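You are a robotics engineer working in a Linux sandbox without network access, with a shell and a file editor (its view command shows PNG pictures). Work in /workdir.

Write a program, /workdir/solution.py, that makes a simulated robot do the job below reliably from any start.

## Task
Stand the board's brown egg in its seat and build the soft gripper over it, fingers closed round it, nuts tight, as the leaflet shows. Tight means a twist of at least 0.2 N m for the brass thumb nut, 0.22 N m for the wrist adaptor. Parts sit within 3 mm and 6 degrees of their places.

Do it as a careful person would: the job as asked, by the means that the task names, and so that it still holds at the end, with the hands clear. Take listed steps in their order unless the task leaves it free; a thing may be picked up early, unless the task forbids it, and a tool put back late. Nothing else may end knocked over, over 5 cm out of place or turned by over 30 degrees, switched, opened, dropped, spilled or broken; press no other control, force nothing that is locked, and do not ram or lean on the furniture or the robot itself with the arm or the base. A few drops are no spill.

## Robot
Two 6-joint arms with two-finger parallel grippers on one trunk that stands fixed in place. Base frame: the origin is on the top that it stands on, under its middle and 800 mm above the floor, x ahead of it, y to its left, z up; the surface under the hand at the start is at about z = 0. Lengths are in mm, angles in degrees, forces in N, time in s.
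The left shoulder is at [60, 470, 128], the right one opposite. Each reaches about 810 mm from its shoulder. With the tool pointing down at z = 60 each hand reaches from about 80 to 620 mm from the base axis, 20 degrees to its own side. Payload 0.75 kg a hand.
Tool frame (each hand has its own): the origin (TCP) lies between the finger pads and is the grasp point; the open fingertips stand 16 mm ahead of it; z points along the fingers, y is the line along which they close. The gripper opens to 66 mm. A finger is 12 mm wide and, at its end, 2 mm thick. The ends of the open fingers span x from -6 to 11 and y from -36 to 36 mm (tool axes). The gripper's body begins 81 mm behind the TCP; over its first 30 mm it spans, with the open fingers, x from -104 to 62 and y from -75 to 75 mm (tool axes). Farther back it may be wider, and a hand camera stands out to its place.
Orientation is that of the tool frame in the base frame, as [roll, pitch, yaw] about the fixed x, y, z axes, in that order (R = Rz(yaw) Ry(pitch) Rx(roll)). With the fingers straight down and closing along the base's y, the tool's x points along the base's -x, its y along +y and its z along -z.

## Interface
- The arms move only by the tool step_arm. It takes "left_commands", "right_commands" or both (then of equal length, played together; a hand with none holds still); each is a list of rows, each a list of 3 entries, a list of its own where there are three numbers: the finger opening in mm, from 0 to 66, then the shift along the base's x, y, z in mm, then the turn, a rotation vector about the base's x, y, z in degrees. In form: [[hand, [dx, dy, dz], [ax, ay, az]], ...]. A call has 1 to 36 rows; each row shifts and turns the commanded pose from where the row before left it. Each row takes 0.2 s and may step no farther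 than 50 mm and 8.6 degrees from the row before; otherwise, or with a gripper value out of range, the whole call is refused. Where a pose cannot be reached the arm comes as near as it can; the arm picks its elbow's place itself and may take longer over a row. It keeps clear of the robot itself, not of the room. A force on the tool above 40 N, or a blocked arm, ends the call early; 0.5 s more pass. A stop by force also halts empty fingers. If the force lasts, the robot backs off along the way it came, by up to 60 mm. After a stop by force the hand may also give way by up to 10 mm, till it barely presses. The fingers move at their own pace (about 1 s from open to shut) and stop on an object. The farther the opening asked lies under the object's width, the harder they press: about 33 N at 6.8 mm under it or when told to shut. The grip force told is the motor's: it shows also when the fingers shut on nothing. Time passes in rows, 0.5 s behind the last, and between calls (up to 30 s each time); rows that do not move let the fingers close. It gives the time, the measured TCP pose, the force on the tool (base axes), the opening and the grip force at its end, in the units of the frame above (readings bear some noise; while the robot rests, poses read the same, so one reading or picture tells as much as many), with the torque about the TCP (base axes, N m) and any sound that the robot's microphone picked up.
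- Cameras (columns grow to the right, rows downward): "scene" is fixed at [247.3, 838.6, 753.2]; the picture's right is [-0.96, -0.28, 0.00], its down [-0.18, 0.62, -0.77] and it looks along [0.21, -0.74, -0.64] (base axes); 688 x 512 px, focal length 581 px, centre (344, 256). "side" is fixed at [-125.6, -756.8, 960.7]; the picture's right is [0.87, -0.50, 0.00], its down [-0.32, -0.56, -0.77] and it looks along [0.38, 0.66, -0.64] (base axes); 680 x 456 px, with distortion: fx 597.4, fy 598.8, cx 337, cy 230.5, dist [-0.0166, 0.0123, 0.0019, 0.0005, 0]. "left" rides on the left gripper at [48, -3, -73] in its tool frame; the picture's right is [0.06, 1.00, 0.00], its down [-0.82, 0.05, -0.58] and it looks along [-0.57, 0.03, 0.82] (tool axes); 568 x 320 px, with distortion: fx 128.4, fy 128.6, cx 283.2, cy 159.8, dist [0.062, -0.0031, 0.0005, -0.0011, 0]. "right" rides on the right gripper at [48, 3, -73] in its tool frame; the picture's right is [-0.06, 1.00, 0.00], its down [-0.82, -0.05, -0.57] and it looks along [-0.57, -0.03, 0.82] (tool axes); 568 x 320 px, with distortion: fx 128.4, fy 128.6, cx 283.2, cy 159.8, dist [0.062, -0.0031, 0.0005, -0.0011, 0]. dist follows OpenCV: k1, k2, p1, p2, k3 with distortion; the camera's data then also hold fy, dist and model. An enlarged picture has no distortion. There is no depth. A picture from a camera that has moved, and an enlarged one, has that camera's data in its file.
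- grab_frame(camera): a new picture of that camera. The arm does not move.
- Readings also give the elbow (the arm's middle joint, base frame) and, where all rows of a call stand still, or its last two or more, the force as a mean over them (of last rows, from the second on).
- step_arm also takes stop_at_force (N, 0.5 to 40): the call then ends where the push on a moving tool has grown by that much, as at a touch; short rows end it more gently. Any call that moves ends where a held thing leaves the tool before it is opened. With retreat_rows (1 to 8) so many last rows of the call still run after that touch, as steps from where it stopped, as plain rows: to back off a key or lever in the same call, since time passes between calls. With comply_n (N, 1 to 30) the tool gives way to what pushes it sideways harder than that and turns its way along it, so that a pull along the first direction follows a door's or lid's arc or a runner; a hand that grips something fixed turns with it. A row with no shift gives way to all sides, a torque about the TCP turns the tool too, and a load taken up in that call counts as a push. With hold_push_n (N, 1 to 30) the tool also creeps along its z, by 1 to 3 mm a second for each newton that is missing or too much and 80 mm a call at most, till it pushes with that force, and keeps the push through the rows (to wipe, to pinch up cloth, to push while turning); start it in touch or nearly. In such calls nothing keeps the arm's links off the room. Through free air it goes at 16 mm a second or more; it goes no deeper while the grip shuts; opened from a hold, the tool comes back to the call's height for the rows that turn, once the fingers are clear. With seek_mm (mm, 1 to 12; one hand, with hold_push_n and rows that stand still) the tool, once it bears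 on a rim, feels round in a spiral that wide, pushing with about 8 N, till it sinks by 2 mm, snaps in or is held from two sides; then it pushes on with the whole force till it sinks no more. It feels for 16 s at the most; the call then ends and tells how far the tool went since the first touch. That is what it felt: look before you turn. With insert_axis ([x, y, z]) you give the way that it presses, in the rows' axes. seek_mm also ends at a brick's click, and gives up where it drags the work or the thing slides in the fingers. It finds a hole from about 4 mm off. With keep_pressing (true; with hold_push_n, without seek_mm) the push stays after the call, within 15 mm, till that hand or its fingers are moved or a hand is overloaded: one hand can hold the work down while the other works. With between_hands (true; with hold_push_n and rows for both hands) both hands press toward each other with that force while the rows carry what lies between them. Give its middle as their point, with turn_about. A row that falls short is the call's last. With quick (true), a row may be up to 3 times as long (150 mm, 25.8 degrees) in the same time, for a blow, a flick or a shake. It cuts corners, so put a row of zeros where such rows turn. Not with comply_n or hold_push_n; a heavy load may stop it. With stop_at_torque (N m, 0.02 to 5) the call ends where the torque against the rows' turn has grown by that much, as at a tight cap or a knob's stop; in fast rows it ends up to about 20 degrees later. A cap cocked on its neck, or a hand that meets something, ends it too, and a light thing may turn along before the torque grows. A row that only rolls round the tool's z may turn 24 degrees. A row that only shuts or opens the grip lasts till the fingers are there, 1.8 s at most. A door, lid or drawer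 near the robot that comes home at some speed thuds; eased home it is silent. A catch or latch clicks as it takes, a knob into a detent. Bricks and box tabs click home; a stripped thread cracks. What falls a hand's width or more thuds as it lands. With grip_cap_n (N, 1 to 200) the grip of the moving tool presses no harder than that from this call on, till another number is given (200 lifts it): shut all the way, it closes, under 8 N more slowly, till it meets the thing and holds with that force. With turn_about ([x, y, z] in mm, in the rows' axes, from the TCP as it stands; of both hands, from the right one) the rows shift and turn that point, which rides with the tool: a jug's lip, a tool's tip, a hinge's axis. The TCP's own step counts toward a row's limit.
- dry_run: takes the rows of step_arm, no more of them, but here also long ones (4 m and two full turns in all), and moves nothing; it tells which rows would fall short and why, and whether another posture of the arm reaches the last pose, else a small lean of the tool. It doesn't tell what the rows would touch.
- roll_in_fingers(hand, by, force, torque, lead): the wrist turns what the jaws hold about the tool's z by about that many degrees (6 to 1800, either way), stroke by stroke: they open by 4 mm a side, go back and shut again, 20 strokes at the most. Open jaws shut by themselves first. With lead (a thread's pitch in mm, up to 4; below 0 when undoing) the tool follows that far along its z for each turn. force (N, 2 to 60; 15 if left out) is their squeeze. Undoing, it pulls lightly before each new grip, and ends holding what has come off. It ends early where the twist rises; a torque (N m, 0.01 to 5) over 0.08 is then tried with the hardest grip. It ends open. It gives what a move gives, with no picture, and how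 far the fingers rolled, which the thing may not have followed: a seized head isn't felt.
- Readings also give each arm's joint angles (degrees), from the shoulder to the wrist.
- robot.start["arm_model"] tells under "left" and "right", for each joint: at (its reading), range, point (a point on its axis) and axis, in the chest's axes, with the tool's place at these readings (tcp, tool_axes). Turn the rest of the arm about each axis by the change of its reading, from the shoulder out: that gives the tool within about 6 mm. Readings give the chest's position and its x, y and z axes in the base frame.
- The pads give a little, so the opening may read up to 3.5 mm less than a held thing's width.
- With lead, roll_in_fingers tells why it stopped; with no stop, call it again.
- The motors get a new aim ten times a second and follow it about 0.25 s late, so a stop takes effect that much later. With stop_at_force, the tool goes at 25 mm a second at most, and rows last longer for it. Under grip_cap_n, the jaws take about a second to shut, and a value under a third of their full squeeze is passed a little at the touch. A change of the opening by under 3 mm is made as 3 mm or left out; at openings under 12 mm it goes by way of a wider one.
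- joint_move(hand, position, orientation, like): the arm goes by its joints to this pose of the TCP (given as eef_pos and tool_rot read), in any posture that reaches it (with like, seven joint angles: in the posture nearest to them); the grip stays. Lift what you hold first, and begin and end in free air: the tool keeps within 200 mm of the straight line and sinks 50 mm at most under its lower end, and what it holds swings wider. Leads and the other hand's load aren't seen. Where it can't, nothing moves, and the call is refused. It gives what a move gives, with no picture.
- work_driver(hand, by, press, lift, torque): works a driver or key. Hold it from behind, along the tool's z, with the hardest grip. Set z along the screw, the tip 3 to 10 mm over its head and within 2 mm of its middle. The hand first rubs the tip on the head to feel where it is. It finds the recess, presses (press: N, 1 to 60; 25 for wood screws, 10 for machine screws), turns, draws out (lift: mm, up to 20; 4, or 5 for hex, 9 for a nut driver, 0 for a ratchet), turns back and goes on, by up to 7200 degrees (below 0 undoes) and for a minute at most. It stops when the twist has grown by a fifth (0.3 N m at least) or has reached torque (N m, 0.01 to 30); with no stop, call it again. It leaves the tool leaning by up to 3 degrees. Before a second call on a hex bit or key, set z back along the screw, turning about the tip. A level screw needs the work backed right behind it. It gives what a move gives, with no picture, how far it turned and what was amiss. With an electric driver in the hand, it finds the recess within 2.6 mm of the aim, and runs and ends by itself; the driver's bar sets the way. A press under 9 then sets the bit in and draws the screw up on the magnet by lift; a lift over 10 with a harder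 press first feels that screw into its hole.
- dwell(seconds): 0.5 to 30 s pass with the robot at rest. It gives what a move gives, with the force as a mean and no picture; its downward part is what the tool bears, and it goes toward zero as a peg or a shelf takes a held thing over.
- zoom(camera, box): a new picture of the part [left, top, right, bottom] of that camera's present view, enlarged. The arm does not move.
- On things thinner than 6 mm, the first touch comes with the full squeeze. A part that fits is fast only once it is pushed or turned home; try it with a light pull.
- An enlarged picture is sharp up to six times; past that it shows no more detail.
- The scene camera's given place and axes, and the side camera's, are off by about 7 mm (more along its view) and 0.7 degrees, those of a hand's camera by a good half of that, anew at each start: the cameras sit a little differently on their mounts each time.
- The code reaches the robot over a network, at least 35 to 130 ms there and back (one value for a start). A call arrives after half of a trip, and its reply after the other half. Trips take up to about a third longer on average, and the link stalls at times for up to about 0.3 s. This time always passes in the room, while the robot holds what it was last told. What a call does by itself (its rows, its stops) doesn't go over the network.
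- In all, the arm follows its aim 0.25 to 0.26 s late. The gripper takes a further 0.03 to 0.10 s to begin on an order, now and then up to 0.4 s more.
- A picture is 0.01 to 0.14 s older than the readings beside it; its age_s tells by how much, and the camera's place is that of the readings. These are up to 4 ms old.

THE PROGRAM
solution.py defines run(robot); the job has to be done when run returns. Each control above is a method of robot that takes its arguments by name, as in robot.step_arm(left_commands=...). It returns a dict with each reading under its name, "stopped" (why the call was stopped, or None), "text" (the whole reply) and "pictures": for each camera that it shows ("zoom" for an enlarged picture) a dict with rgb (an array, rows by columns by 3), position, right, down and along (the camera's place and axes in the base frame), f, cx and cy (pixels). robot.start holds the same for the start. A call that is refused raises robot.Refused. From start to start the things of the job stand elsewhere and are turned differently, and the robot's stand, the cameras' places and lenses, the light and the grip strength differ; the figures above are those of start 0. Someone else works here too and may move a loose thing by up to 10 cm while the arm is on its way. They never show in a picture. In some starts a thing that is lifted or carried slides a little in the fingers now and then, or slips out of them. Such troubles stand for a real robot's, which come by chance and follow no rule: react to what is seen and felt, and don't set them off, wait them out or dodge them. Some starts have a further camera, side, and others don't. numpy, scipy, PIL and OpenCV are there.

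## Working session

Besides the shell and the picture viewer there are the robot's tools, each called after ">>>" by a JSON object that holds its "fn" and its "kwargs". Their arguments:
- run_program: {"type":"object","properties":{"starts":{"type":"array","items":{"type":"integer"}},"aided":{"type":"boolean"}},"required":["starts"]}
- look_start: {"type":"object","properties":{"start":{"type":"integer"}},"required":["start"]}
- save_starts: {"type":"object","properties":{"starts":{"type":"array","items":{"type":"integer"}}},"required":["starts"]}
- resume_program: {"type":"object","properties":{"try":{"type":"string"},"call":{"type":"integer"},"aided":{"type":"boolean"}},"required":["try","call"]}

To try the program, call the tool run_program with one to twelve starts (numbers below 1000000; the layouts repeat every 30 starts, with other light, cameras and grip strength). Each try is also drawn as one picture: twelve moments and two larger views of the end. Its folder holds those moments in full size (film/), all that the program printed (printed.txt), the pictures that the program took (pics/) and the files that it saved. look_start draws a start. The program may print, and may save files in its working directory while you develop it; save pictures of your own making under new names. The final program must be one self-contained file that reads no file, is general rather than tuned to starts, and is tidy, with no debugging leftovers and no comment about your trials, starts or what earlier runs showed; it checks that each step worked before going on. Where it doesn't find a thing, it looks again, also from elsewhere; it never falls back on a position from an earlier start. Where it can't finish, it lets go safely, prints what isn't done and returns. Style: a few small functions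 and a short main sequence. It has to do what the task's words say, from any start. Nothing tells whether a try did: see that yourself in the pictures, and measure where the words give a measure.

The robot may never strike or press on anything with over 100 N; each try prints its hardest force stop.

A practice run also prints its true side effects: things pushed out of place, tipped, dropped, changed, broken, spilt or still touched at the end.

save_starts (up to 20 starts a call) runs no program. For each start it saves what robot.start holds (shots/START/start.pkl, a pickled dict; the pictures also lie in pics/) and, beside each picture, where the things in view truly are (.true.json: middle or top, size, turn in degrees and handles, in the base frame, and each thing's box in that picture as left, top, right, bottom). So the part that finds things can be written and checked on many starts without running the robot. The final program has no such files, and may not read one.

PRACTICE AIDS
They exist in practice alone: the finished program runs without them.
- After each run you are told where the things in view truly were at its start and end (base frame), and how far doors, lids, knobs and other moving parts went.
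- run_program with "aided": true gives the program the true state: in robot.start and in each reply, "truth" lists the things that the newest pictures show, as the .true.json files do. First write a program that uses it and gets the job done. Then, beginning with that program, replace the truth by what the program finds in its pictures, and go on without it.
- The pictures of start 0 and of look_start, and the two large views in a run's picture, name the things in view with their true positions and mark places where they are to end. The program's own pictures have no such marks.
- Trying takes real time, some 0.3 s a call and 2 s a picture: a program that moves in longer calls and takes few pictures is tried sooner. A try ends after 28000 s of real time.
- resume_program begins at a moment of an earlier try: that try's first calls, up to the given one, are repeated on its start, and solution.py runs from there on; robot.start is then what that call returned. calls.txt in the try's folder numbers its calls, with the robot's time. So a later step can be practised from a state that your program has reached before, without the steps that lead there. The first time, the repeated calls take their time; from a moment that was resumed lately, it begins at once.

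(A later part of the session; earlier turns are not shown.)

```bash
cd /workdir/runs; sed -n '/^FIT ring 2/,$p' 059_start243/log.txt | grep -v "see .* \(board\|stand\|palm\) True" | cut -c1-260 | head -150
```

```text
FIT ring 2
easiest calls 1408-1408 t 1620 cpu 2.2 ring [  76.  -314.2  -11.5] tilt 121 right theta 100 tilt 21 rest None
   see 1410 right board False score 0.66 seen 251 sur 8 / score 0.65 seen 251 sur 7 / score 0.65 seen 253 sur 7 step [ 4.2  0.6  2.5  0.1  0.4 -0.2] doubt [1.7 1.8 1.1 0.2 0.1 0.4]
    identify ['ring'] 48 evidence 4.2 score 0.55 like 0.86 at [  72.4 -317.7  -11.8] tilt 98
    identify ['ring'] 2 evidence 4.1 score 0.59 like 0.80 at [  73.  -314.2  -10.1] tilt 71
    identify ['coupling'] 48 evidence 1.9 score 0.51 like 0.63 at [  73.4 -315.6  -19.6] tilt 19
    identify ['coupling'] 48 evidence 0.7 score 0.49 like 0.53 at [  72.8 -312.8  -12.4] tilt 33
confirm ring calls 1408-1414 SETBACK the ring is not where it was seen
PRINT 1414 Once more: the ring is not where it was seen.
    at persist > attempt > choose > confirm > confirm
    TRUTH setback seat [1, 3, 49] y-36 t0; egg [0, 2, 83] y-171 t13; palm [-5, -9, 203] y150 t0; finger [19, -29, 146] y-60 t0; finger [-36, 2, 146] y179 t0; finger [19, 34, 146] y60 t0; ring [20, 37, 203] y125 t0; nut [-33, 63, 190] y-100 t0; nut [72, 2, 190]
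    regain True board [310.   -2.9  -0.3] stand [5.1 1.3 0.2] F [array([3.2, 0.9, 5.6]), array([0. , 0.3, 2.9])]
recover calls 1414-1420 t 1634 cpu 0.7 
look_round calls 1420-1432 t 1650 cpu 3.0 manifold [ -85.7 -177.6    5.4] tilt 0; egg [-65.  358.7  11.4] tilt 92; adaptor [  26.  -118.9   15. ] tilt 1; coupling [-115.3   19.3    5.6] tilt 91; ring [110.6 -77.4   5.5] tilt 179; ring [  73.5 -313.3  -15.2] ti
    identify ['ring'] 48 evidence 9.9 score 0.86 like 0.91 at [111.1 -76.6   4.9] tilt 179
    identify ['ring'] 2 evidence 9.9 score 0.86 like 0.90 at [111.3 -76.8   5.4] tilt 1
    identify ['coupling'] 48 evidence 6.3 score 0.87 like 0.72 at [111.  -77.7   3.5] tilt 0
    identify ['coupling'] 48 evidence 6.3 score 0.87 like 0.73 at [110.8 -77.2   2.8] tilt 0
   see 1438 right ring True score 0.85 seen 131 sur 0 step [ 0.6  0.2  0.3 -0.2  0.   0. ] doubt [1.5 1.5 1.5 2.5 2.5 0. ]
confirm ring calls 1432-1438 t 1659 cpu 5.0 [110.6 -77.    4.6] tilt 180
    identify ['ring'] 48 evidence 7.9 score 0.77 like 0.90 at [  72.1 -317.7  -11. ] tilt 91
    identify ['ring'] 48 evidence -1.5 score 0.37 like 0.45 at [  83.7 -323.7  -21.6] tilt 108
    identify ['ring'] 2 evidence 1.7 score 0.45 like 0.72 at [  71.4 -314.8  -13.4] tilt 154
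    identify ['coupling'] 48 evidence 2.3 score 0.54 like 0.65 at [  72.8 -314.5  -15.7] tilt 20
    identify ['coupling'] 48 evidence -1.6 score 0.41 like 0.39 at [  66.5 -311.    -1.5] tilt 46
    identify ['coupling'] 48 evidence 1.8 score 0.53 like 0.63 at [  72.9 -314.   -14.2] tilt 28
   see 1444 right ring True score 0.82 seen 112 sur 1 step [ 0.5 -0.  -1.   0.4  0.7  0. ] doubt [1.6 1.6 1.6 2.5 2.5 0.1]
confirm ring calls 1438-1444 t 1672 cpu 7.1 [  72.6 -316.8  -11.2] tilt 91
easiest calls 1444-1444 t 1672 cpu 2.4 ring [  72.6 -316.8  -11.2] tilt 91 right theta 60 tilt 33 rest None
easiest calls 1444-1444 t 1672 cpu 1.3 ring [  72.6 -316.8  -11.2] tilt 91 right theta 60 tilt 33 rest None
   see 1448 right ring True score 0.80 seen 170 sur 8 step [ 0.5  0.6 -0.5 -2.3 -1.  -0. ] doubt [1.1 0.9 0.6 1.2 1.2 0. ]
   see 1453 right ring True score 0.82 seen 187 sur 7 step [ 0.3 -0.4  0.2 -1.5 -0.5 -0. ] doubt [0.3 0.3 0.3 0.9 0.9 0. ]
    lead 1458 right bearing [5.1] F [5.6 1.2 6. ] q [  7.7  16.  117.1  37.   58.7 -99.6]
    pinch 1455-1459 [-1.2 -0.1  0.8  0.2  0.2  0.8] w 13.3 q [  7.7  16.  117.2  36.6  58.9 -99.5]
pick ring calls 1444-1459 t 1698 cpu 1.5 back 50 width 13.3 off [-0.7 -0.2  0.3 -0.6  0.2  0.6]
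   see 1463 right ring True score 0.75 seen 182 sur 2 step [-0.2  0.1 -0.6 -2.8  1.7 -0. ] doubt [0.3 1.3 1.2 4.  2.  0. ]
draw_out calls 1459-1463 t 1700 cpu 0.5 
   see 1466 right ring True score 0.79 seen 117 sur 1 step [-0.  -0.2 -0.2 -0.9  0.7  0. ] doubt [0.2 0.6 1.1 1.3 1.1 0.1]
   see 1466 right finger True score 0.72 seen 79 sur 4 step [ 0.3 -0.1 -0.1 -0.   0.4  0. ] doubt [0.3 0.7 0.7 0.5 0.4 0.5]
   see 1469 right ring True score 0.79 seen 123 sur 1 step [-0.  -0.2 -0.2 -0.4  0.7  0. ] doubt [0.2 0.6 1.1 1.  0.9 0.1]
   see 1469 right finger True score 0.66 seen 74 sur 2 step [-0.   0.2 -0.1  0.2  0.2  0.1] doubt [0.2 0.2 0.4 0.4 0.2 0.3]
bring calls 1463-1471 t 1712 cpu 2.4 
    holds 1471 False short 22.9 misfit 22.9 mm 0.3 deg
   see 1472 right ring True score 0.78 seen 141 sur 0 step [ 0.  -0.   0.   0.   0.4  0. ] doubt [0.1 0.5 1.1 0.9 0.8 0.1]
   see 1472 right finger False score 0.56 seen 86 sur 1 / score 0.58 seen 86 sur 2 step [-0.2 -0.8  0.3 -0.7  0.1 -1. ] doubt [0.2 0.2 0.4 0.4 0.2 0.3]
   see 1473 scene ring True score 0.84 seen 19 sur 1 step [ 0.  -0.1 -0.5  0.1  0.  -0. ] doubt [0.2 0.6 1.1 0.9 0.7 0.1]
   see 1474 side finger True score 0.83 seen 9 sur 0 step [ 0.   0.   0.1 -0.   0.  -0. ] doubt [0.2 0.2 0.3 0.4 0.1 0.3]
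   see 1474 side ring True score 0.75 seen 22 sur 0 step [ 0.1 -0.1 -0.3 -0.1 -0.1 -0. ] doubt [0.2 0.4 0.6 0.9 0.7 0.1]
   see 1485 right ring True score 0.76 seen 141 sur 0 step [-0.  -0.1  0.   0.1  0.3  0. ] doubt [0.1 0.2 0.4 0.9 0.7 0.1]
   see 1485 right finger False score 0.58 seen 87 sur 1 / score 0.57 seen 85 sur 2 step [-0.2 -0.8  0.2 -0.8  0.2 -1.3] doubt [0.2 0.2 0.3 0.4 0.2 0.3]
   see 1486 scene ring True score 0.87 seen 19 sur 0 step [ 0.   0.1 -0.1  0.1 -0.  -0. ] doubt [0.2 0.3 0.5 0.9 0.7 0.1]
   see 1487 side finger True score 0.82 seen 9 sur 0 step [ 0.  0.  0. -0.  0.  0.] doubt [0.2 0.2 0.3 0.4 0.1 0.3]
   see 1487 side ring True score 0.77 seen 24 sur 0 step [ 0.  -0.  -0.1 -0.1 -0.1 -0. ] doubt [0.2 0.3 0.4 0.9 0.7 0.1]
    align 1471-1487 [ 0.3 -0.3 -1.  -0.7  0.9 -0.3] doubt [0.2 0.2 0.3 0.9 0.8 0.3]
    enter True -0.0,-0.2,-1.5|-1  0.4,0.2,-3.4|-1  0.1,-0.2,-3.4|-1  0.0,-0.3,-3.4|-1  0.2,-0.3,-4.9|-0  0.1,-0.3,-5.3|2  0.1,-0.2,-5.8|1
    press 1495 5 {} went [-0.4  0.1 -2.6] err [ 0.3 -0.5 13.7 -1.2  1.2 -0.6] F [2.4 2.5 6. ] mean [2.66, 1.86, 5.11] w 13.3 t 1.8 
    press 1496 5 {} went [-0.  -0.2 -1.6] err [ 0.3 -0.3 12.1 -1.2  1.4 -0.5] F [2.3 0.6 6.3] mean [2.08, 1.34, 6.57] w 13.3 t 1.7 
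    press 1497 5 {} went [ -0.1  -1.4 -13.7] err [ 0.3  1.2 -1.8 -0.4  1.2 -0.5] F [0.  0.9 4.8] mean [0.73, 0.83, 3.89] w 14.4 t 2.3 
    press 1498 5 {} went [ 0.3  0.2 -1.2] err [-0.1  1.  -2.9 -0.9  1.5 -0.5] F [ 0.7 -0.7  5.6] mean [1.09, -0.43, 6.05] w 14.4 t 1.8 
    press 1499 5 {} went [-0.2  0.3 -0.9] err [-0.1  0.6 -3.8 -1.1  1.5 -0.6] F [ 2.2 -0.2  6.3] mean [1.15, -0.27, 6.98] w 14.4 t 1.7 
    press 1500 5 {} went [ 0.   0.1 -0.4] err [-0.1  0.5 -4.2 -1.2  1.6 -0.7] F [0.6 1.5 7.1] mean [1.67, 0.25, 6.84] w 14.4 t 1.8 
    press 1501 1 {} went [-0.1 -0.1 -0.1] err [ 0.   0.6 -4.3 -1.1  1.6 -0.6] F [-0.3  0.   3.3] mean [-0.29, 0.01, 4.32] w 14.4 t 3.0 
   see 1502 right ring True score 0.28 seen 85 sur 1 / score 0.74 seen 62 sur 2 step [ 0.2  0.1  1.9  9.2 -1.6 -0. ] doubt [0.1 0.2 0.3 0.8 0.7 0. ]
   see 1502 right palm None score 0.57 seen 81 sur 5 / score 0.56 seen 76 sur 2 step [-1.1  0.3 -0.4 -0.2  0.5  0.9] doubt [0.9 0.8 0.8 0.2 0.2 0.4]
   see 1502 right finger True score 0.56 seen 95 sur 17 / score 0.67 seen 96 sur 19 / score 0.71 seen 18 sur 10 step [  2.9 -30.5   0.1   3.7   0.2   9.5] doubt [0.8 0.9 0.8 0.4 0.2 0.5]
   EGG 1506 t 1748 step_arm tilt 14 [314.0, -4.0, 84.0] -174.0
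   EGG 1507 t 1749 step_arm tilt 13 [312.0, -11.0, 83.0] 178.0
   STOP 1508 stopped in row 1 (right hand): the held thing left the tool; the commanded pose is now the measured one
    lead 1508 right bearing [-3.8 -3.5 -0.1  5.4  6.6 -3.6 -3.6 -3.6] F [-0.9  0.1  0.6] q [37.4 11.9 96.7 69.3 69.1 79.2]
insert calls 1471-1508 SETBACK the right hand met something
PRINT 1508 Once more: the right hand met something.
    at persist > attempt > insert > glide > lead
    TRUTH setback seat [-19, -13, 49] y-49 t0; egg [-21, -13, 83] y176 t13; palm [-29, -22, 203] y136 t0; finger [-10, -48, 146] y-74 t0; ring [-9, -52, 203] y147 t0; finger [-56, -4, 146] y166 t0; finger [5, 14, 146] y46 t0; ring [7, 16, 203] y112 t0; nut [-3
   see 1511 scene palm None score 0.42 seen 129 sur 5 / score 0.44 seen 124 sur 5 / score 0.54 seen 77 sur 13 / score 0.53 seen 82 sur 2 step [ 20.3 -42.6  -0.5  -1.7   4.9  -7.3] doubt [2.7 3.  2.1 2.  1.8 2.2]
   see 1511 scene stand None score 0.56 seen 172 sur 44 / score 0.56 seen 171 sur 30 / score 0.55 seen 182 sur 5 / score 0.60 seen 199 sur 3 step [ 18.9   2.3  -0.3   0.6   1.4 -17.2] doubt [3.6 3.8 0.7 0.6 0.6 2.8]
   see 1512 side palm False score 0.43 seen 189 sur 12 / score 0.42 seen 200 sur 5 / score 0.49 seen 180 sur 8 / score 0.51 seen 50 sur 5 step [ 35.1 -66.1   0.3  -9.3  -0.3  16.5] doubt [2.7 3.  2.1 2.  1.8 2.2]
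   see 1512 side stand False score 0.26 seen 151 sur 6 / score 0.33 seen 182 sur 26 / score 0.57 seen 152 sur 8 / score 0.38 seen 67 sur 5 step [100.6  -8.2  -0.1  -0.1   0.8   9.8] doubt [3.6 3.8 0.8 0.6 0.6 2.8]
    regain False board [309.1  -3.2  -0.2] stand [-20.7 -15.9   7.6] F [array([3.2, 0.9, 5.6]), array([-0.9,  0.1,  0.6])]
   STOP 1515 stopped in row 1 (right hand): the held thing left the tool; the commanded pose is now the measured one
unload calls 1514-1515 t 1766 cpu 0.0 
recover calls 1508-1515 t 1766 cpu 14.6 
easiest calls 1515-1515 t 1766 cpu 1.3 ring [110.6 -77.    4.6] tilt 180 left theta 140 tilt 40 rest None
   see 1520 left stand False score 0.29 seen 141 sur 2 / score 0.29 seen 144 sur 1 / score 0.37 seen 123 sur 8 step [-26.7  16.8   0.3  -1.2   0.2  -3.7] doubt [3.6 3.9 0.7 0.6 0.6 2.8]
   see 1521 left ring True score 0.85 seen 144 sur 1 step [ 0.5 -0.8 -0.1  0.1  0.4 -0. ] doubt [1.1 1.  1.1 0.7 0.7 0.1]
   see 1525 left stand False score 0.30 seen 144 sur 9 / score 0.29 seen 146 sur 7 / score 0.65 seen 160 sur 21 step [ 29.8   2.5   1.1  -1.2   2.4 -18.4] doubt [3.6 3.9 0.7 0.6 0.6 2.8]
   see 1526 left ring True score 0.83 seen 187 sur 0 step [ 0.  -0.1  0.1 -0.   0.3 -0. ] doubt [0.4 0.3 1.  0.6 0.6 0.1]
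    pinch 1528-1534 [ 0.7 -2.2 -1.1 -0.2  0.1  0.5] w 12.9 q [ 46.8  68.   21.6  34.2  77.1 107.2]
pick ring calls 1515-1534 t 1793 cpu 4.9 back 50 width 12.9 off [-1.7  0.2  0.   0.5 -0.1 -0.2]
   see 1538 left ring True score 0.71 seen 177 sur 0 step [-0.2 -0.1 -0.2 -0.6  0.5 -0. ] doubt [1.2 0.4 1.2 2.2 3.9 0. ]
draw_out calls 1534-1538 t 1796 cpu 0.5 
   FLIP 1540 [71.2, 51.4, 0.0, 3.5, -18.0, 100.5, -167.1]
   UNFLIP [71.2, 52.0, 0.0, 3.5, -18.1, 104.2, -167.9]
   send 1541 left 51 rows from [ 46.   67.8  16.7  33.3  82.7 109.2] to [  71.5   17.3   71.   -20.5   54.8 -156.7] miss [ -0.3  27.  -52.    2.8  42.1  -8.7] F [  7.6 -21.2  15.4] None time: 1809.2 | left_eef_pos: [305.7, -63.2, 256.2] | left_tool_rot: [-168.
   FLIP 1542 [71.5, 51.2, 0.0, 3.5, -17.0, 101.5, -167.7]
   UNFLIP [71.5, 51.7, 0.0, 3.6, -17.4, 105.2, -167.9]
   send 1543 left 6 rows from [  71.2   44.3   18.9  -17.7   96.9 -165.4] to [  71.5   17.3   71.   -20.5   54.8 -156.7] miss [  0.   27.2 -53.    3.5  43.6  -9. ] F [  6.2 -20.7  14.8] None time: 1812.7 | left_eef_pos: [298.8, -62.4, 257.5] | left_tool_rot: [
   FLIP 1544 [71.5, 51.7, 0.0, 3.5, -18.1, 102.8, -167.9]
   UNFLIP [71.5, 52.2, 0.0, 3.6, -18.5, 106.5, -168.2]
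   send 1545 left 6 rows from [  71.5   44.5   17.9  -17.    98.4 -165.7] to [  71.5   17.3   71.   -20.5   54.8 -156.7] miss [  0.   27.4 -52.2   2.5  44.5  -9. ] F [  6.3 -21.4  14.9] None time: 1816.2 | left_eef_pos: [300.8, -57.7, 251.4] | left_tool_rot: [
   FLIP 1546 [71.2, 52.3, 0.0, 3.5, -18.2, 107.4, -169.1]
   UNFLIP [71.2, 53.0, 0.0, 3.6, -18.4, 111.5, -169.7]
   FLIP 1548 [71.2, 52.4, 0.0, 3.5, -18.5, 106.6, -169.5]
   UNFLIP [71.2, 52.9, 0.0, 3.6, -18.7, 110.7, -169.9]
   FLIP 1550 [71.2, 48.9, 0.0, 3.3, -17.7, 101.3, -169.5]
   UNFLIP [71.2, 49.5, 0.0, 3.4, -18.0, 104.7, -169.8]
   send 1551 left 6 rows from [  71.2   45.8   17.8  -18.1  104.1 -167.4] to [  71.5   17.3   71.   -20.5   54.8 -156.7] miss [ -0.3  24.3 -51.6   3.   42.3 -10.6] F [  6.8 -19.1  15.5] None time: 1823.3 | left_eef_pos: [302.1, -56.6, 280.8] | left_tool_rot: [
   FLIP 1552 [71.2, 49.5, 0.0, 3.4, -18.5, 100.8, -169.4]
   UNFLIP [71.2, 50.1, 0.0, 3.5, -18.8, 104.6, -169.7]
   send 1553 left 6 rows from [  71.2   41.6   19.3  -17.5   97.1 -167.3] to [  71.5   17.3   71.   -20.5   54.8 -156.7] miss [ -0.3  25.2 -52.3   2.1  42.6 -10.5] F [  6.9 -19.   15.4] None time: 1826.8 | left_eef_pos: [305.1, -56.9, 276.0] | left_tool_rot: [
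   FLIP 1554 [71.8, 50.1, 0.0, 3.5, -17.6, 101.0, -168.3]
   UNFLIP [71.8, 50.7, 0.0, 3.5, -17.8, 104.9, -168.6]
   send 1555 left 6 rows from [  71.2   42.5   18.7  -18.4   97.4 -167.2] to [  71.5   17.3   71.   -20.5   54.8 -156.7] miss [  0.3  25.7 -52.    3.2  42.7  -9.5] F [  7.1 -20.1  16.7] None time: 1830.3 | left_eef_pos: [296.9, -61.7, 268.3] | left_tool_rot: [
bring calls 1538-1555 SETBACK the left arm has no free way
PRINT 1555 Once more: the left arm has no free way.
    at persist > attempt > fetch > bring > go
    TRUTH setback seat [-19, -13, 49] y-49 t0; egg [-21, -13, 83] y176 t13; palm [-29, -22, 203] y136 t0; finger [-10, -48, 146] y-74 t0; ring [-9, -52, 203] y147 t0; finger [-56, -4, 146] y166 t0; ring [-29, -60, 256] y-121 t19; finger [5, 14, 146] y46 t0; ri
   see 1558 scene palm False score 0.43 seen 290 sur 4 / score 0.46 seen 267 sur 12 / score 0.43 seen 289 sur 1 / score 0.43 seen 259 sur 0 step [-1.5 -4.9  3.3 -2.8  1.   3. ] doubt [2.7 3.  2.  2.  1.8 2.2]
   see 1558 scene stand False score 0.34 seen 293 sur 3 / score 0.43 seen 334 sur 25 / score 0.61 seen 389 sur 25 / score 0.62 seen 324 sur 2 step [ 23.9   3.2  -1.2  -0.2  -0.2 -20.5] doubt [3.6 3.8 0.7 0.6 0.6 2.8]
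   see 1559 side palm False score 0.44 seen 209 sur 15 / score 0.39 seen 191 sur 8 / score 0.51 seen 293 sur 8 / score 0.43 seen 309 sur 2 step [ 17.8 -17.3  -2.4   5.7  -8.8  -2.4] doubt [2.7 3.  2.  2.  1.8 2.2]
    regain True board [309.1  -3.3  -0.2] stand [  3.3 -10.  -13.6] F [array([  7.1, -20.1,  16.7]), array([1.1, 1.3, 0.7])]
   FLIP 1562 [71.8, 50.9, 0.0, 3.5, -17.8, 104.9, -168.7]
   UNFLIP [71.8, 51.4, 0.0, 3.6, -18.1, 108.8, -169.1]
   FLIP 1564 [71.8, 51.4, 0.0, 3.6, -18.1, 109.5, -169.5]
   UNFLIP [71.8, 51.9, 0.0, 3.6, -18.4, 113.5, -170.1]
   FLIP 1566 [71.8, 50.9, 0.0, 3.5, -17.6, 108.8, -169.4]
   UNFLIP [71.8, 51.5, 0.0, 3.6, -17.7, 112.9, -169.8]
   FLIP 1568 [72.2, 49.6, 0.0, 3.5, -17.8, 108.0, -169.5]
   UNFLIP [72.3, 50.0, 0.0, 3.6, -18.0, 111.9, -169.9]
   see 1570 left ring True score 0.84 seen 162 sur 0 step [-0.1  0.1 -0.2  0.1  0.4  0. ] doubt [0.3 0.2 1.1 1.1 1.3 0. ]
draw_out calls 1563-1570 t 1852 cpu 0.3 
   FLIP 1572 [24.4, 71.5, 0.0, 1.2, 36.5, 126.9, 89.3]
   UNFLIP [24.4, 53.6, 0.0, 38.2, 31.2, 112.5, 78.4]
   STOP 1573 stopped in row 13 (left hand): the arm was blocked; the commanded pose is now the measured one
   send 1573 left 48 rows from [  72.3   42.    19.6  -17.3  104.3 -167.3] to [21.  28.9 89.  36.  74.2 65.1] miss [  3.5  24.5 -50.6  -4.8  38.2  13.4] F [ 8.6 -3.7  0.7] stopped in row 13 (left hand): the arm was blocked; the commanded pose is now the measur
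bring calls 1570-1573 SETBACK the left arm met something
put_down calls 1570-1573 SETBACK the left arm met something
unload calls 1561-1573 SETBACK the left arm met something
recover calls 1555-1573 SETBACK the left arm met something
PRINT 1573 Once more: the left arm met something.
    at persist > recover > unload > put_down > bring > go > travel
    TRUTH setback seat [2, 0, 49] y-49 t0; egg [0, 0, 83] y176 t13; palm [-8, -9, 203] y136 t0; finger [11, -35, 146] y-74 t0; ring [12, -39, 203] y147 t0; finger [-35, 9, 146] y166 t0; finger [26, 27, 146] y46 t0; ring [28, 29, 203] y112 t0; nut [-18, 68, 190
    regain True board [309.1  -3.3  -0.2] stand [  3.1 -10.8 -13.5] F [array([ 8.6, -3.7,  0.7]), array([1.1, 1.3, 0.7])]
   see 1583 left ring True score 0.83 seen 161 sur 7 step [-0.4  0.1  0.6  0.2 -1.2 -0. ] doubt [0.2 0.1 1.1 0.9 1.  0. ]
draw_out calls 1580-1583 t 1871 cpu 0.3 
   see 1586 left ring True score 0.82 seen 117 sur 1 step [ 0.1 -0.1  0.4  0.2 -0.1 -0. ] doubt [0.3 0.1 1.1 0.8 0.9 0. ]
   see 1589 left ring True score 0.83 seen 124 sur 0 step [ 0.1 -0.1  0.3  0.1 -0.  -0. ] doubt [0.2 0.1 1.1 0.8 0.9 0. ]
bring calls 1583-1591 t 1880 cpu 0.8 
release calls 1596-1602 t 1888 cpu 0.1 
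put_down calls 1583-1602 t 1888 cpu 0.9 
unload calls 1579-1602 t 1888 cpu 3.1 
```

```bash
cd /workdir/runs; sed -n '/^FIT nut 1/,$p' 059_start252/log.txt | grep -v "see .* \(board\|stand\|palm\) True" | grep -v "FLIP\|identify\|  see .* nut True" | cut -c1-250 | head -120
```

```text
FIT nut 1
easiest calls 328-328 t 382 cpu 1.4 nut [-93.7  69.3   6.8] tilt 3 left theta 40 tilt 38 rest None
confirm nut calls 328-334 t 390 cpu 3.8 [-93.   69.6   9.5] tilt 0
easiest calls 334-334 t 390 cpu 0.6 nut [-93.   69.6   9.5] tilt 0 left theta 30 tilt 30 rest None
    pinch 345-346 [-0.9  1.  -1.  -0.6  0.3  0.7] w 24.4 q [ 73.2  26.   94.8 -25.7  74.2 -51.2]
pick nut calls 334-346 t 409 cpu 1.8 back 50 width 24.4 off [ 0.1 -0.1 -0.9 -0.1  0.6  0.7]
draw_out calls 346-350 t 412 cpu 0.6 
bring calls 350-359 t 426 cpu 1.7 
    holds 359 False short 16.5 misfit 16.6 mm 2.2 deg
   see 361 scene nut None  step [] doubt [0.3 0.3 0.8 0.7 0.6 0.1]
   see 362 side nut None  step [] doubt [0.5 0.4 0.8 0.7 0.6 0.1]
   see 374 scene nut None  step [] doubt [0.3 0.3 0.8 0.7 0.6 0.1]
   see 375 side nut None  step [] doubt [0.5 0.4 0.8 0.7 0.6 0.1]
   see 387 scene nut None  step [] doubt [0.3 0.3 0.7 0.7 0.6 0.1]
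   see 388 side nut None  step [] doubt [0.5 0.4 0.8 0.7 0.6 0.1]
    align 359-391 [ 0.1  0.2  0.8 -0.1 -0.4  0.3] doubt [0.3 0.2 0.7 0.7 0.6 0.1]
    enter True -0.2,-0.5,-1.5|0  -0.2,-0.3,-1.7|-2  -0.4,0.2,-3.7|1  -0.7,0.2,-4.8|0  -0.7,0.2,-5.2|0  -0.2,0.0,-6.7|-0
    press 398 2 {} went [-0.2 -0.2 -4.4] err [ 0.2  0.1  6.   0.5 -0.6  0.5] F [ 5.4 -3.9  5.4] mean [5.81, -4.78, 4.38] w 24.4 t 1.8 
    press 399 2 {} went [-0. -0. -0.] err [ 0.2  0.1  6.   0.5 -0.6  0.4] F [ 4.6 -5.2  5.3] mean [5.81, -4.65, 5.0] w 24.4 t 1.7 
    holds 400 True short 6.1 misfit 6.1 mm 0.6 deg
insert calls 359-400 t 454 cpu 2.6 
release calls 400-406 t 461 cpu 0.1 
    stroke left worth 7.0 lean 17 angle 105
    stroke right worth 0.9 lean 32 angle 30
    wind 427 t 484 [0.1,-0.5,7.5 F-3,3,1 T0.00/0.01 w24.9] -> [0.5,-0.4,7.3 F8,-8,7 T0.05/0.09 w24.9] tilt 0.3 stand [-1.  -1.2  1.6] h 167.3 
    wind 428 t 486 [0.5,-0.4,7.3 F8,-8,7 T0.05/0.09 w24.9] -> [0.6,-0.6,7.2 F-8,9,-0 T0.07/0.13 w24.9] tilt 0.5 stand [-1.  -1.2  1.6] h 167.3 
   EGG 432 t 491 step_arm tilt 3 [361.0, 47.0, 83.0] -36.0
    wind 433 t 494 [-0.6,-1.0,9.3 F-2,5,0 T-0.02/-0.11 w24.4] -> [-0.2,0.1,8.7 F8,-9,7 T0.08/0.12 w24.4] tilt 0.3 stand [-1.  -1.3  1.6] h 167.2 
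    wind 434 t 496 [-0.2,0.1,8.7 F8,-9,7 T0.08/0.12 w24.4] -> [0.8,0.5,8.7 F-7,7,-1 T0.11/0.16 w24.4] tilt 0.4 stand [-1.  -1.3  1.6] h 167.2 
    wind 440 t 504 [1.1,-1.1,7.2 F1,-1,4 T0.11/0.11 w24.8] -> [1.0,-1.3,6.9 F6,-7,3 T0.02/0.11 w24.8] tilt 0.1 stand [-1.  -1.4  1.6] h 166.9 
    wind 441 t 505 [1.0,-1.3,6.9 F6,-7,3 T0.02/0.11 w24.8] -> [0.9,-1.1,7.0 F-8,9,1 T0.00/0.11 w24.8] tilt 0.0 stand [-1.  -1.4  1.6] h 166.9 
    wind 447 t 514 [-1.9,-0.8,7.9 F-8,12,0 T-0.02/-0.09 w24.4] -> [-0.7,0.3,8.0 F8,-8,6 T0.08/0.12 w24.4] tilt 0.4 stand [-0.9 -1.5  1.3] h 166.5 
    wind 448 t 516 [-0.7,0.3,8.0 F8,-8,6 T0.08/0.12 w24.4] -> [0.9,0.9,7.7 F-9,8,0 T0.06/0.15 w24.4] tilt 0.2 stand [-0.9 -1.5  1.3] h 166.5 
    wind 458 t 527 [-0.9,-0.4,7.4 F3,-3,-1 T-0.06/-0.08 w24.8] -> [-0.6,0.4,7.0 F9,-11,3 T0.00/0.07 w24.8] tilt 0.3 stand [-0.7 -1.7  1.1] h 166.1 
    wind 459 t 529 [-0.6,0.4,7.0 F9,-11,3 T0.00/0.07 w24.8] -> [0.3,0.6,7.3 F-10,8,-2 T0.02/0.13 w24.9] tilt 0.7 stand [-0.7 -1.7  1.1] h 166.1 
    wind 464 t 537 [0.1,-0.0,7.9 F-8,13,-0 T0.02/-0.02 w24.4] -> [0.6,-0.4,7.7 F7,-8,5 T0.03/0.09 w24.4] tilt 0.2 stand [-0.8 -1.7  1.1] h 165.7 
    wind 465 t 539 [0.6,-0.4,7.7 F7,-8,5 T0.03/0.09 w24.4] -> [0.7,-0.5,7.6 F-11,10,0 T0.06/0.15 w24.4] tilt 0.5 stand [-0.8 -1.7  1.1] h 165.7 
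   EGG 473 t 547 step_arm tilt 4 [361.0, 47.0, 83.0] -37.0
    wind 474 t 550 [0.9,-0.7,8.9 F-6,7,-0 T0.11/0.04 w24.9] -> [0.8,-1.1,8.5 F9,-10,5 T0.06/0.11 w24.9] tilt 0.2 stand [-0.7 -1.8  1.1] h 165.3 
    wind 475 t 552 [0.8,-1.1,8.5 F9,-10,5 T0.06/0.11 w24.9] -> [0.4,-1.0,8.4 F-9,7,-0 T0.04/0.13 w24.9] tilt 0.0 stand [-0.7 -1.8  1.1] h 165.3 
    wind 481 t 561 [0.9,-0.5,8.1 F-8,12,0 T-0.00/-0.06 w24.4] -> [0.6,-1.1,7.8 F10,-8,6 T0.04/0.10 w24.4] tilt 0.1 stand [-0.6 -1.8  1.1] h 164.9 
    wind 482 t 563 [0.6,-1.1,7.8 F10,-8,6 T0.04/0.10 w24.4] -> [0.2,-1.3,7.6 F-8,9,0 T0.07/0.15 w24.4] tilt 0.2 stand [-0.6 -1.8  1.1] h 164.9 
    wind 488 t 572 [-0.1,-0.7,8.3 F-9,14,0 T-0.01/-0.02 w24.8] -> [0.1,-0.8,8.0 F8,-10,6 T0.02/0.09 w24.8] tilt 0.4 stand [-0.6 -1.9  1.1] h 164.6 
    wind 489 t 574 [0.1,-0.8,8.0 F8,-10,6 T0.02/0.09 w24.8] -> [0.5,-0.8,7.7 F-11,9,-1 T0.05/0.13 w24.8] tilt 0.2 stand [-0.6 -1.9  1.1] h 164.6 
   EGG 496 t 584 step_arm tilt 5 [362.0, 46.0, 83.0] -37.0
    wind 496 t 584 [-0.4,-0.9,8.9 F-10,14,-1 T0.10/0.04 w24.4] -> [0.1,-0.6,8.5 F2,-2,0 T0.03/0.10 w24.4] tilt 0.4 stand [-0.5 -2.   1.1] h 164.2 
    wind 497 t 586 [0.1,-0.6,8.5 F2,-2,0 T0.03/0.10 w24.4] -> [0.6,-0.5,8.4 F-10,8,-0 T0.10/0.15 w24.4] tilt 0.3 stand [-0.5 -2.   1.1] h 164.2 
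    wind 503 t 595 [0.5,-0.9,7.2 F-8,11,0 T-0.09/-0.11 w24.8] -> [0.6,-1.0,7.0 F3,-4,1 T0.04/0.10 w24.8] tilt 0.3 stand [-0.4 -2.2  1.1] h 163.9 
    wind 504 t 597 [0.6,-1.0,7.0 F3,-4,1 T0.04/0.10 w24.8] -> [0.4,-1.2,6.9 F-10,9,-0 T0.00/0.12 w24.9] tilt 0.3 stand [-0.4 -2.2  1.1] h 163.9 
    wind 510 t 604 [-1.0,-0.8,6.7 F-9,12,-4 T0.06/0.05 w24.4] -> [-0.3,0.2,6.5 F6,-7,2 T0.01/0.10 w24.4] tilt 0.3 stand [-0.4 -2.2  1. ] h 163.4 
   EGG 511 t 606 step_arm tilt 6 [362.0, 46.0, 83.0] -38.0
    wind 511 t 606 [-0.3,0.2,6.5 F6,-7,2 T0.01/0.10 w24.4] -> [0.7,0.3,6.9 F-10,9,-3 T0.02/0.15 w24.4] tilt 0.8 stand [-0.4 -2.2  1. ] h 163.4 
    wind 520 t 618 [-0.6,-0.6,9.6 F-2,1,0 T0.01/-0.01 w24.8] -> [-0.1,0.3,9.5 F11,-11,5 T-0.00/0.10 w24.8] tilt 0.2 stand [-0.4 -2.2  1. ] h 163.2 
    wind 521 t 619 [-0.1,0.3,9.5 F11,-11,5 T-0.00/0.10 w24.8] -> [1.2,1.3,9.3 F-10,10,-1 T0.05/0.15 w24.9] tilt 0.6 stand [-0.4 -2.2  1. ] h 163.2 
    wind 526 t 628 [1.4,-0.7,8.2 F4,-5,6 T-0.05/-0.09 w24.4] -> [1.0,-1.4,8.0 F0,-1,-3 T0.03/0.11 w24.4] tilt 0.1 stand [-0.3 -2.1  1.4] h 162.8 
   EGG 527 t 630 step_arm tilt 7 [362.0, 46.0, 83.0] -37.0
    wind 527 t 630 [1.0,-1.4,8.0 F0,-1,-3 T0.03/0.11 w24.4] -> [0.4,-1.5,7.9 F8,-6,9 T0.13/0.11 w24.4] tilt 0.3 stand [-0.3 -2.1  1.4] h 162.8 
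    wind 533 t 638 [-0.4,-0.6,6.9 F-10,13,-0 T0.08/0.06 w24.8] -> [-0.0,-0.0,6.7 F8,-10,5 T0.02/0.12 w24.9] tilt 0.1 stand [-0.3 -2.1  1.6] h 162.5 
    wind 534 t 640 [-0.0,-0.0,6.7 F8,-10,5 T0.02/0.12 w24.9] -> [0.7,0.4,6.5 F-10,10,0 T0.05/0.15 w24.9] tilt 0.1 stand [-0.3 -2.1  1.6] h 162.5 
    wind 544 t 652 [0.4,-0.4,7.4 F10,-15,5 T-0.03/0.02 w24.4] -> [0.6,0.9,7.1 F3,-5,0 T0.00/0.13 w24.4] tilt 0.2 stand [-0.2 -2.2  1.6] h 162.1 
   EGG 545 t 654 step_arm tilt 8 [362.0, 47.0, 83.0] -36.0
    wind 545 t 654 [0.6,0.9,7.1 F3,-5,0 T0.00/0.13 w24.4] -> [1.0,2.1,7.1 F-11,8,-1 T-0.01/0.14 w24.4] tilt 0.7 stand [-0.2 -2.2  1.6] h 162.1 
    wind 550 t 661 [-0.8,-0.5,6.4 F-3,5,0 T-0.01/-0.05 w24.8] -> [-0.4,0.8,6.3 F7,-8,6 T-0.01/0.09 w24.8] tilt 0.7 stand [-0.  -1.8  2.2] h 161.7 
    wind 551 t 663 [-0.4,0.8,6.3 F7,-8,6 T-0.01/0.09 w24.8] -> [0.9,1.0,6.1 F-9,9,-4 T-0.02/0.07 w24.8] tilt 0.1 stand [-0.  -1.8  2.2] h 161.7 
    wind 552 t 664 [0.9,1.0,6.1 F-9,9,-4 T-0.02/0.07 w24.8] -> [1.5,0.9,6.3 F-10,10,-1 T0.01/0.11 w24.8] tilt 0.2 stand [-0.  -1.8  2.2] h 161.7 
   EGG 558 t 673 step_arm tilt 9 [363.0, 46.0, 83.0] -37.0
    wind 558 t 673 [-0.7,-0.2,8.3 F6,-8,10 T-0.11/-0.09 w24.4] -> [-0.6,0.4,8.0 F8,-9,6 T0.08/0.13 w24.4] tilt 0.4 stand [ 0.3 -1.9  2.3] h 161.3 
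    wind 559 t 674 [-0.6,0.4,8.0 F8,-9,6 T0.08/0.13 w24.4] -> [0.4,1.1,7.9 F-5,6,-3 T0.08/0.11 w24.4] tilt 0.3 stand [ 0.3 -1.9  2.3] h 161.3 
    wind 560 t 676 [0.4,1.1,7.9 F-5,6,-3 T0.08/0.11 w24.4] -> [1.1,1.0,7.7 F-10,9,0 T0.04/0.12 w24.4] tilt 0.2 stand [ 0.3 -1.9  2.3] h 161.3 
    wind 565 t 683 [0.1,0.1,6.9 F-4,6,0 T-0.09/-0.11 w24.8] -> [0.4,0.4,6.8 F7,-10,6 T0.05/0.12 w24.8] tilt 0.5 stand [ 0.4 -1.9  2.2] h 161.0 
    wind 566 t 685 [0.4,0.4,6.8 F7,-10,6 T0.05/0.12 w24.8] -> [0.6,0.6,6.8 F-8,8,-1 T0.00/0.09 w24.8] tilt 0.2 stand [ 0.4 -1.9  2.2] h 161.0 
   EGG 567 t 686 step_arm tilt 10 [363.0, 46.0, 83.0] -37.0
    wind 567 t 686 [0.6,0.6,6.8 F-8,8,-1 T0.00/0.09 w24.8] -> [1.1,0.6,6.6 F-10,9,-0 T0.04/0.15 w24.8] tilt 0.2 stand [ 0.4 -1.9  2.2] h 161.0 
    wind 573 t 694 [1.7,-0.8,6.6 F3,-5,6 T-0.06/0.00 w24.4] -> [1.6,-0.9,6.4 F8,-10,6 T-0.01/0.12 w24.4] tilt 0.2 stand [ 0.5 -2.   2.2] h 160.6 
    wind 574 t 696 [1.6,-0.9,6.4 F8,-10,6 T-0.01/0.12 w24.4] -> [1.3,-1.1,6.4 F-7,8,-0 T0.06/0.12 w24.4] tilt 0.2 stand [ 0.5 -2.   2.2] h 160.6 
    wind 575 t 697 [1.3,-1.1,6.4 F-7,8,-0 T0.06/0.12 w24.4] -> [1.1,-0.9,6.4 F-8,7,0 T0.01/0.14 w24.4] tilt 0.3 stand [ 0.5 -2.   2.2] h 160.6 
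   send 577 left 8 rows from [ 42.9  39.1  37.2  16.1  93.3 -56.6] to [ 53.1  38.4  37.5 -12.3  93.4  52.8] miss [-0.1 -2.6  5.9  1.3 -4.2 -0. ] F [-9.  11.2 -5.6] None time: 700.6 | left_eef_pos: [426.6, 47.0, 200.6] | left_tool_rot: [-177.2, 15.7, 
    wind 585 t 708 [1.7,-0.2,4.4 F9,-11,4 T0.01/0.00 w24.8] -> [1.6,-0.8,4.2 F8,-9,5 T0.02/0.10 w24.8] tilt 0.6 stand [ 0.7 -2.1  2.1] h 160.2 
   EGG 586 t 710 step_arm tilt 11 [363.0, 46.0, 83.0] -37.0
    wind 586 t 710 [1.6,-0.8,4.2 F8,-9,5 T0.02/0.10 w24.8] -> [0.8,-0.9,4.2 F-9,9,1 T0.16/0.21 w24.8] tilt 0.3 stand [ 0.7 -2.1  2.1] h 160.2 
   send 587 left 4 rows from [ 45.5  32.4  48.9   8.9  82.8 -27. ] to [ 43.3  39.6  36.3  15.6  94.4 -56.8] miss [-0.2 -1.   1.9 -0.2 -1.5  2. ] F [ 9.3 -8.6  7.6] stopped in row 4 (left hand): the torque grew by the amount asked; the commanded pose 
    wind 587 t 711 [0.8,-0.9,4.2 F-9,9,1 T0.16/0.21 w24.8] -> [1.2,0.2,4.2 F9,-9,8 T-0.10/-0.13 w24.5] tilt 0.2 stand [ 0.7 -2.1  2.1] h 160.2 (left hand): the torque grew by the amount asked; the
    tighten 588 0.47 [1.2,0.3,4.2 F-6,5,-0 T0.46/0.47 w24.4]
screw nut calls 406-592 t 715 cpu 8.1 
   send 597 left 14 rows from [ 43.   46.4  17.7  15.4 106.4 -52.5] to [ 75.2  24.9  56.5 -43.4  88.9 -61.7] miss [ -1.8  17.2 -36.    0.5  19.9 -13.3] F [ 2.8 -7.4  7.3] None time: 722.9 | left_eef_pos: [331.4, 9.6, 296.1] | left_tool_rot: [153.9, -
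   send 599 left 5 rows from [ 73.4  42.1  20.4 -42.8 108.8 -75. ] to [ 75.2  24.9  56.5 -43.4  88.9 -61.7] miss [ -1.3  17.  -35.7  -0.   22.7 -12.9] F [ 2.6 -6.8  6.9] None time: 725.9 | left_eef_pos: [323.5, 16.5, 294.9] | left_tool_rot: [155.9, -
   send 601 left 4 rows from [ 74.   41.9  20.8 -43.4 111.5 -74.7] to [ 75.2  24.9  56.5 -43.4  88.9 -61.7] miss [ -1.3  17.  -35.5  -0.2  22.9 -14. ] F [ 0.4 -5.6  4.9] None time: 728.8 | left_eef_pos: [323.8, 17.8, 294.8] | left_tool_rot: [156.7, -
   send 603 left 4 rows from [ 73.9  41.9  20.9 -43.6 111.7 -75.7] to [ 75.2  24.9  56.5 -43.4  88.9 -61.7] miss [ -0.9  16.9 -35.3  -0.5  22.9 -13.5] F [ 1.6 -5.3  5.2] None time: 731.6 | left_eef_pos: [321.0, 16.8, 294.9] | left_tool_rot: [156.4, -
   send 605 left 4 rows from [ 74.3  41.9  21.1 -43.9 111.8 -75.3] to [ 75.2  24.9  56.5 -43.4  88.9 -61.7] miss [ -1.   17.1 -35.5  -0.8  22.8 -13.9] F [ 1.8 -4.5  5.5] None time: 734.4 | left_eef_pos: [322.4, 16.6, 294.8] | left_tool_rot: [156.3, -
   send 607 left 4 rows from [ 74.3  42.1  20.9 -44.2 111.7 -75.6] to [ 75.2  24.9  56.5 -43.4  88.9 -61.7] miss [ -0.9  17.  -35.4  -0.6  24.3 -14.2] F [ 1.3 -4.5  5.1] None time: 737.2 | left_eef_pos: [319.3, 20.8, 294.0] | left_tool_rot: [157.9, -
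    misfit 1.5 mm 1.2 deg [ 0.3  0.7 -1.2 -0.1  1.2 -0.2] doubt [0.2 0.2 0.4 0.4 0.4 0. ] stand [ 3.1 -0.7  1.8] board [357.9  50.2   0. ]
    TRUTH inspect seat [-15, -17, 49] y39 t0; egg [-16, -18, 83] y-37 t11; palm [-21, -29, 203] y152 t0; nut [54, -14, 190] y129 t0; stand [380, 48, 110] y-88 t0
sits_right nut calls 592-607 SETBACK the left arm has no free way
PRINT 607 Once more: the left arm has no free way.
    at persist > attempt > sits_right > sits_right > sits_right > close_views > examine > go
    TRUTH setback seat [-15, -17, 49] y39 t0; egg [-16, -18, 83] y-37 t11; palm [-21, -29, 203] y152 t0; nut [54, -14, 190] y129 t0; stand [380, 48, 110] y-88 t0
    regain True board [357.8  49.5   0.1] stand [3.5 0.  2.1] F [array([ 1.3, -4.5,  5.1]), array([ 4.4, -0.1,  4.1])]
recover calls 607-613 t 737 cpu 0.7 
    holds 613 True short -1.1 misfit 1.3 mm 1.2 deg
    stroke left worth 7.0 lean 17 angle 105
    stroke right worth 0.8 lean 40 angle 38
   send 617 left 16 rows from [ 74.2  42.   21.1 -43.6 116.  -76.6] to [48.3 31.8 39.4  1.  90.6 -2. ] miss [  0.2   8.6 -17.3  -2.6  14.8   0.5] F [-2.3  1.1  0. ] None time: 745.0 | left_eef_pos: [427.8, 63.4, 260.0] | left_tool_rot: [178.2, 11.9, 
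   send 619 left 2 rows from [ 48.5  40.5  22.1  -1.6 105.5  -1.5] to [48.3 31.8 39.4  1.  90.6 -2. ] miss [  0.1   8.7 -17.4   0.1  14.4  -0.1] F [-2.6  2.3 -2.3] None time: 747.2 | left_eef_pos: [422.4, 56.0, 260.3] | left_tool_rot: [-179.5, 12.5, 
   send 621 left 2 rows from [ 48.5  40.6  22.    1.1 105.   -2.1] to [48.3 31.8 39.4  1.  90.6 -2. ] miss [  0.1   8.6 -17.2   0.3  17.4  -0.1] F [-2.  -0.3  0.5] None time: 749.4 | left_eef_pos: [414.7, 63.9, 258.0] | left_tool_rot: [-179.2, 9.3, 1
   send 623 left 2 rows from [ 48.4  40.4  22.2   1.3 108.1  -2.1] to [48.3 31.8 39.4  1.  90.6 -2. ] miss [  0.1   8.6 -17.2  -0.5  16.4  -0. ] F [-0.7  0.7  0.4] None time: 751.6 | left_eef_pos: [418.8, 62.8, 258.6] | left_tool_rot: [-179.9, 10.3, 
   send 625 left 2 rows from [ 48.5  40.4  22.2   0.5 107.   -2. ] to [48.3 31.8 39.4  1.  90.6 -2. ] miss [  0.1   8.7 -17.3   0.3  16.5  -0.1] F [-0.1  1.2  0.3] None time: 753.8 | left_eef_pos: [417.1, 61.1, 258.3] | left_tool_rot: [-179.2, 10.3, 
   send 627 left 2 rows from [ 48.4  40.5  22.1   1.3 107.1  -2.1] to [48.3 31.8 39.4  1.  90.6 -2. ] miss [  0.1   9.  -17.7   0.1  17.   -0.1] F [-1.4 -0.1  0.7] None time: 756.0 | left_eef_pos: [417.2, 62.4, 257.8] | left_tool_rot: [-179.4, 9.9, 1
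screw nut calls 613-627 SETBACK the left arm has no free way
PRINT 627 Once more: the left arm has no free way.
    at persist > attempt > screw > approach > go
    TRUTH setback seat [-15, -17, 49] y39 t0; egg [-16, -18, 83] y-37 t11; palm [-21, -29, 203] y152 t0; nut [54, -14, 190] y129 t0; stand [380, 48, 110] y-88 t0
    regain True board [357.8  49.4   0.1] stand [3.5 0.1 2.1] F [array([-1.4, -0.1,  0.7]), array([ 4.4, -0.1,  4.1])]
recover calls 627-633 t 756 cpu 0.7 
   send 635 left 7 rows from [ 48.4  40.8  21.7   1.1 107.7  -2.1] to [ 55.9  10.7  65.7 -14.4  71.6  26.3] miss [  0.1  24.1 -44.2   0.5  35.8  -6.5] F [ 3.1 -4.5  5.9] None time: 760.8 | left_eef_pos: [390.7, 61.9, 319.6] | left_tool_rot: [174.5, 1
   send 637 left 5 rows from [ 56.   34.8  21.5 -13.9 107.4  19.8] to [ 55.9  10.7  65.7 -14.4  71.6  26.3] miss [  0.1  24.3 -44.6   0.5  38.   -6.6] F [ 2.6 -4.6  5.8] None time: 764.1 | left_eef_pos: [386.4, 67.0, 317.8] | left_tool_rot: [173.9, 1
   send 639 left 5 rows from [ 56.   35.   21.1 -13.9 109.6  19.8] to [ 55.9  10.7  65.7 -14.4  71.6  26.3] miss [ -0.   24.1 -44.3   0.1  37.8  -6.6] F [ 1.6 -4.3  5.8] None time: 767.3 | left_eef_pos: [388.3, 68.9, 318.5] | left_tool_rot: [173.6, 1
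   send 641 left 5 rows from [ 55.9  34.8  21.4 -14.3 109.5  19.7] to [ 55.9  10.7  65.7 -14.4  71.6  26.3] miss [ -0.   23.8 -44.   -0.2  37.1  -6.5] F [ 1.6 -1.9  5.8] None time: 770.5 | left_eef_pos: [390.0, 68.3, 320.2] | left_tool_rot: [173.6, 1
   send 643 left 5 rows from [ 55.9  34.5  21.7 -14.6 108.7  19.8] to [ 55.9  10.7  65.7 -14.4  71.6  26.3] miss [ -0.   23.9 -44.3  -0.3  38.2  -6.5] F [ 1.9 -2.7  4.3] None time: 773.7 | left_eef_pos: [388.1, 71.3, 319.8] | left_tool_rot: [173.3, 1
   send 645 left 5 rows from [ 55.9  34.6  21.4 -14.6 109.8  19.8] to [ 55.9  10.7  65.7 -14.4  71.6  26.3] miss [ -0.   23.8 -44.1  -0.1  39.3  -6.4] F [ 2.  -2.1  4.3] None time: 776.9 | left_eef_pos: [384.7, 74.1, 318.8] | left_tool_rot: [173.1, 1
confirm nut calls 633-645 SETBACK the left arm has no free way
```

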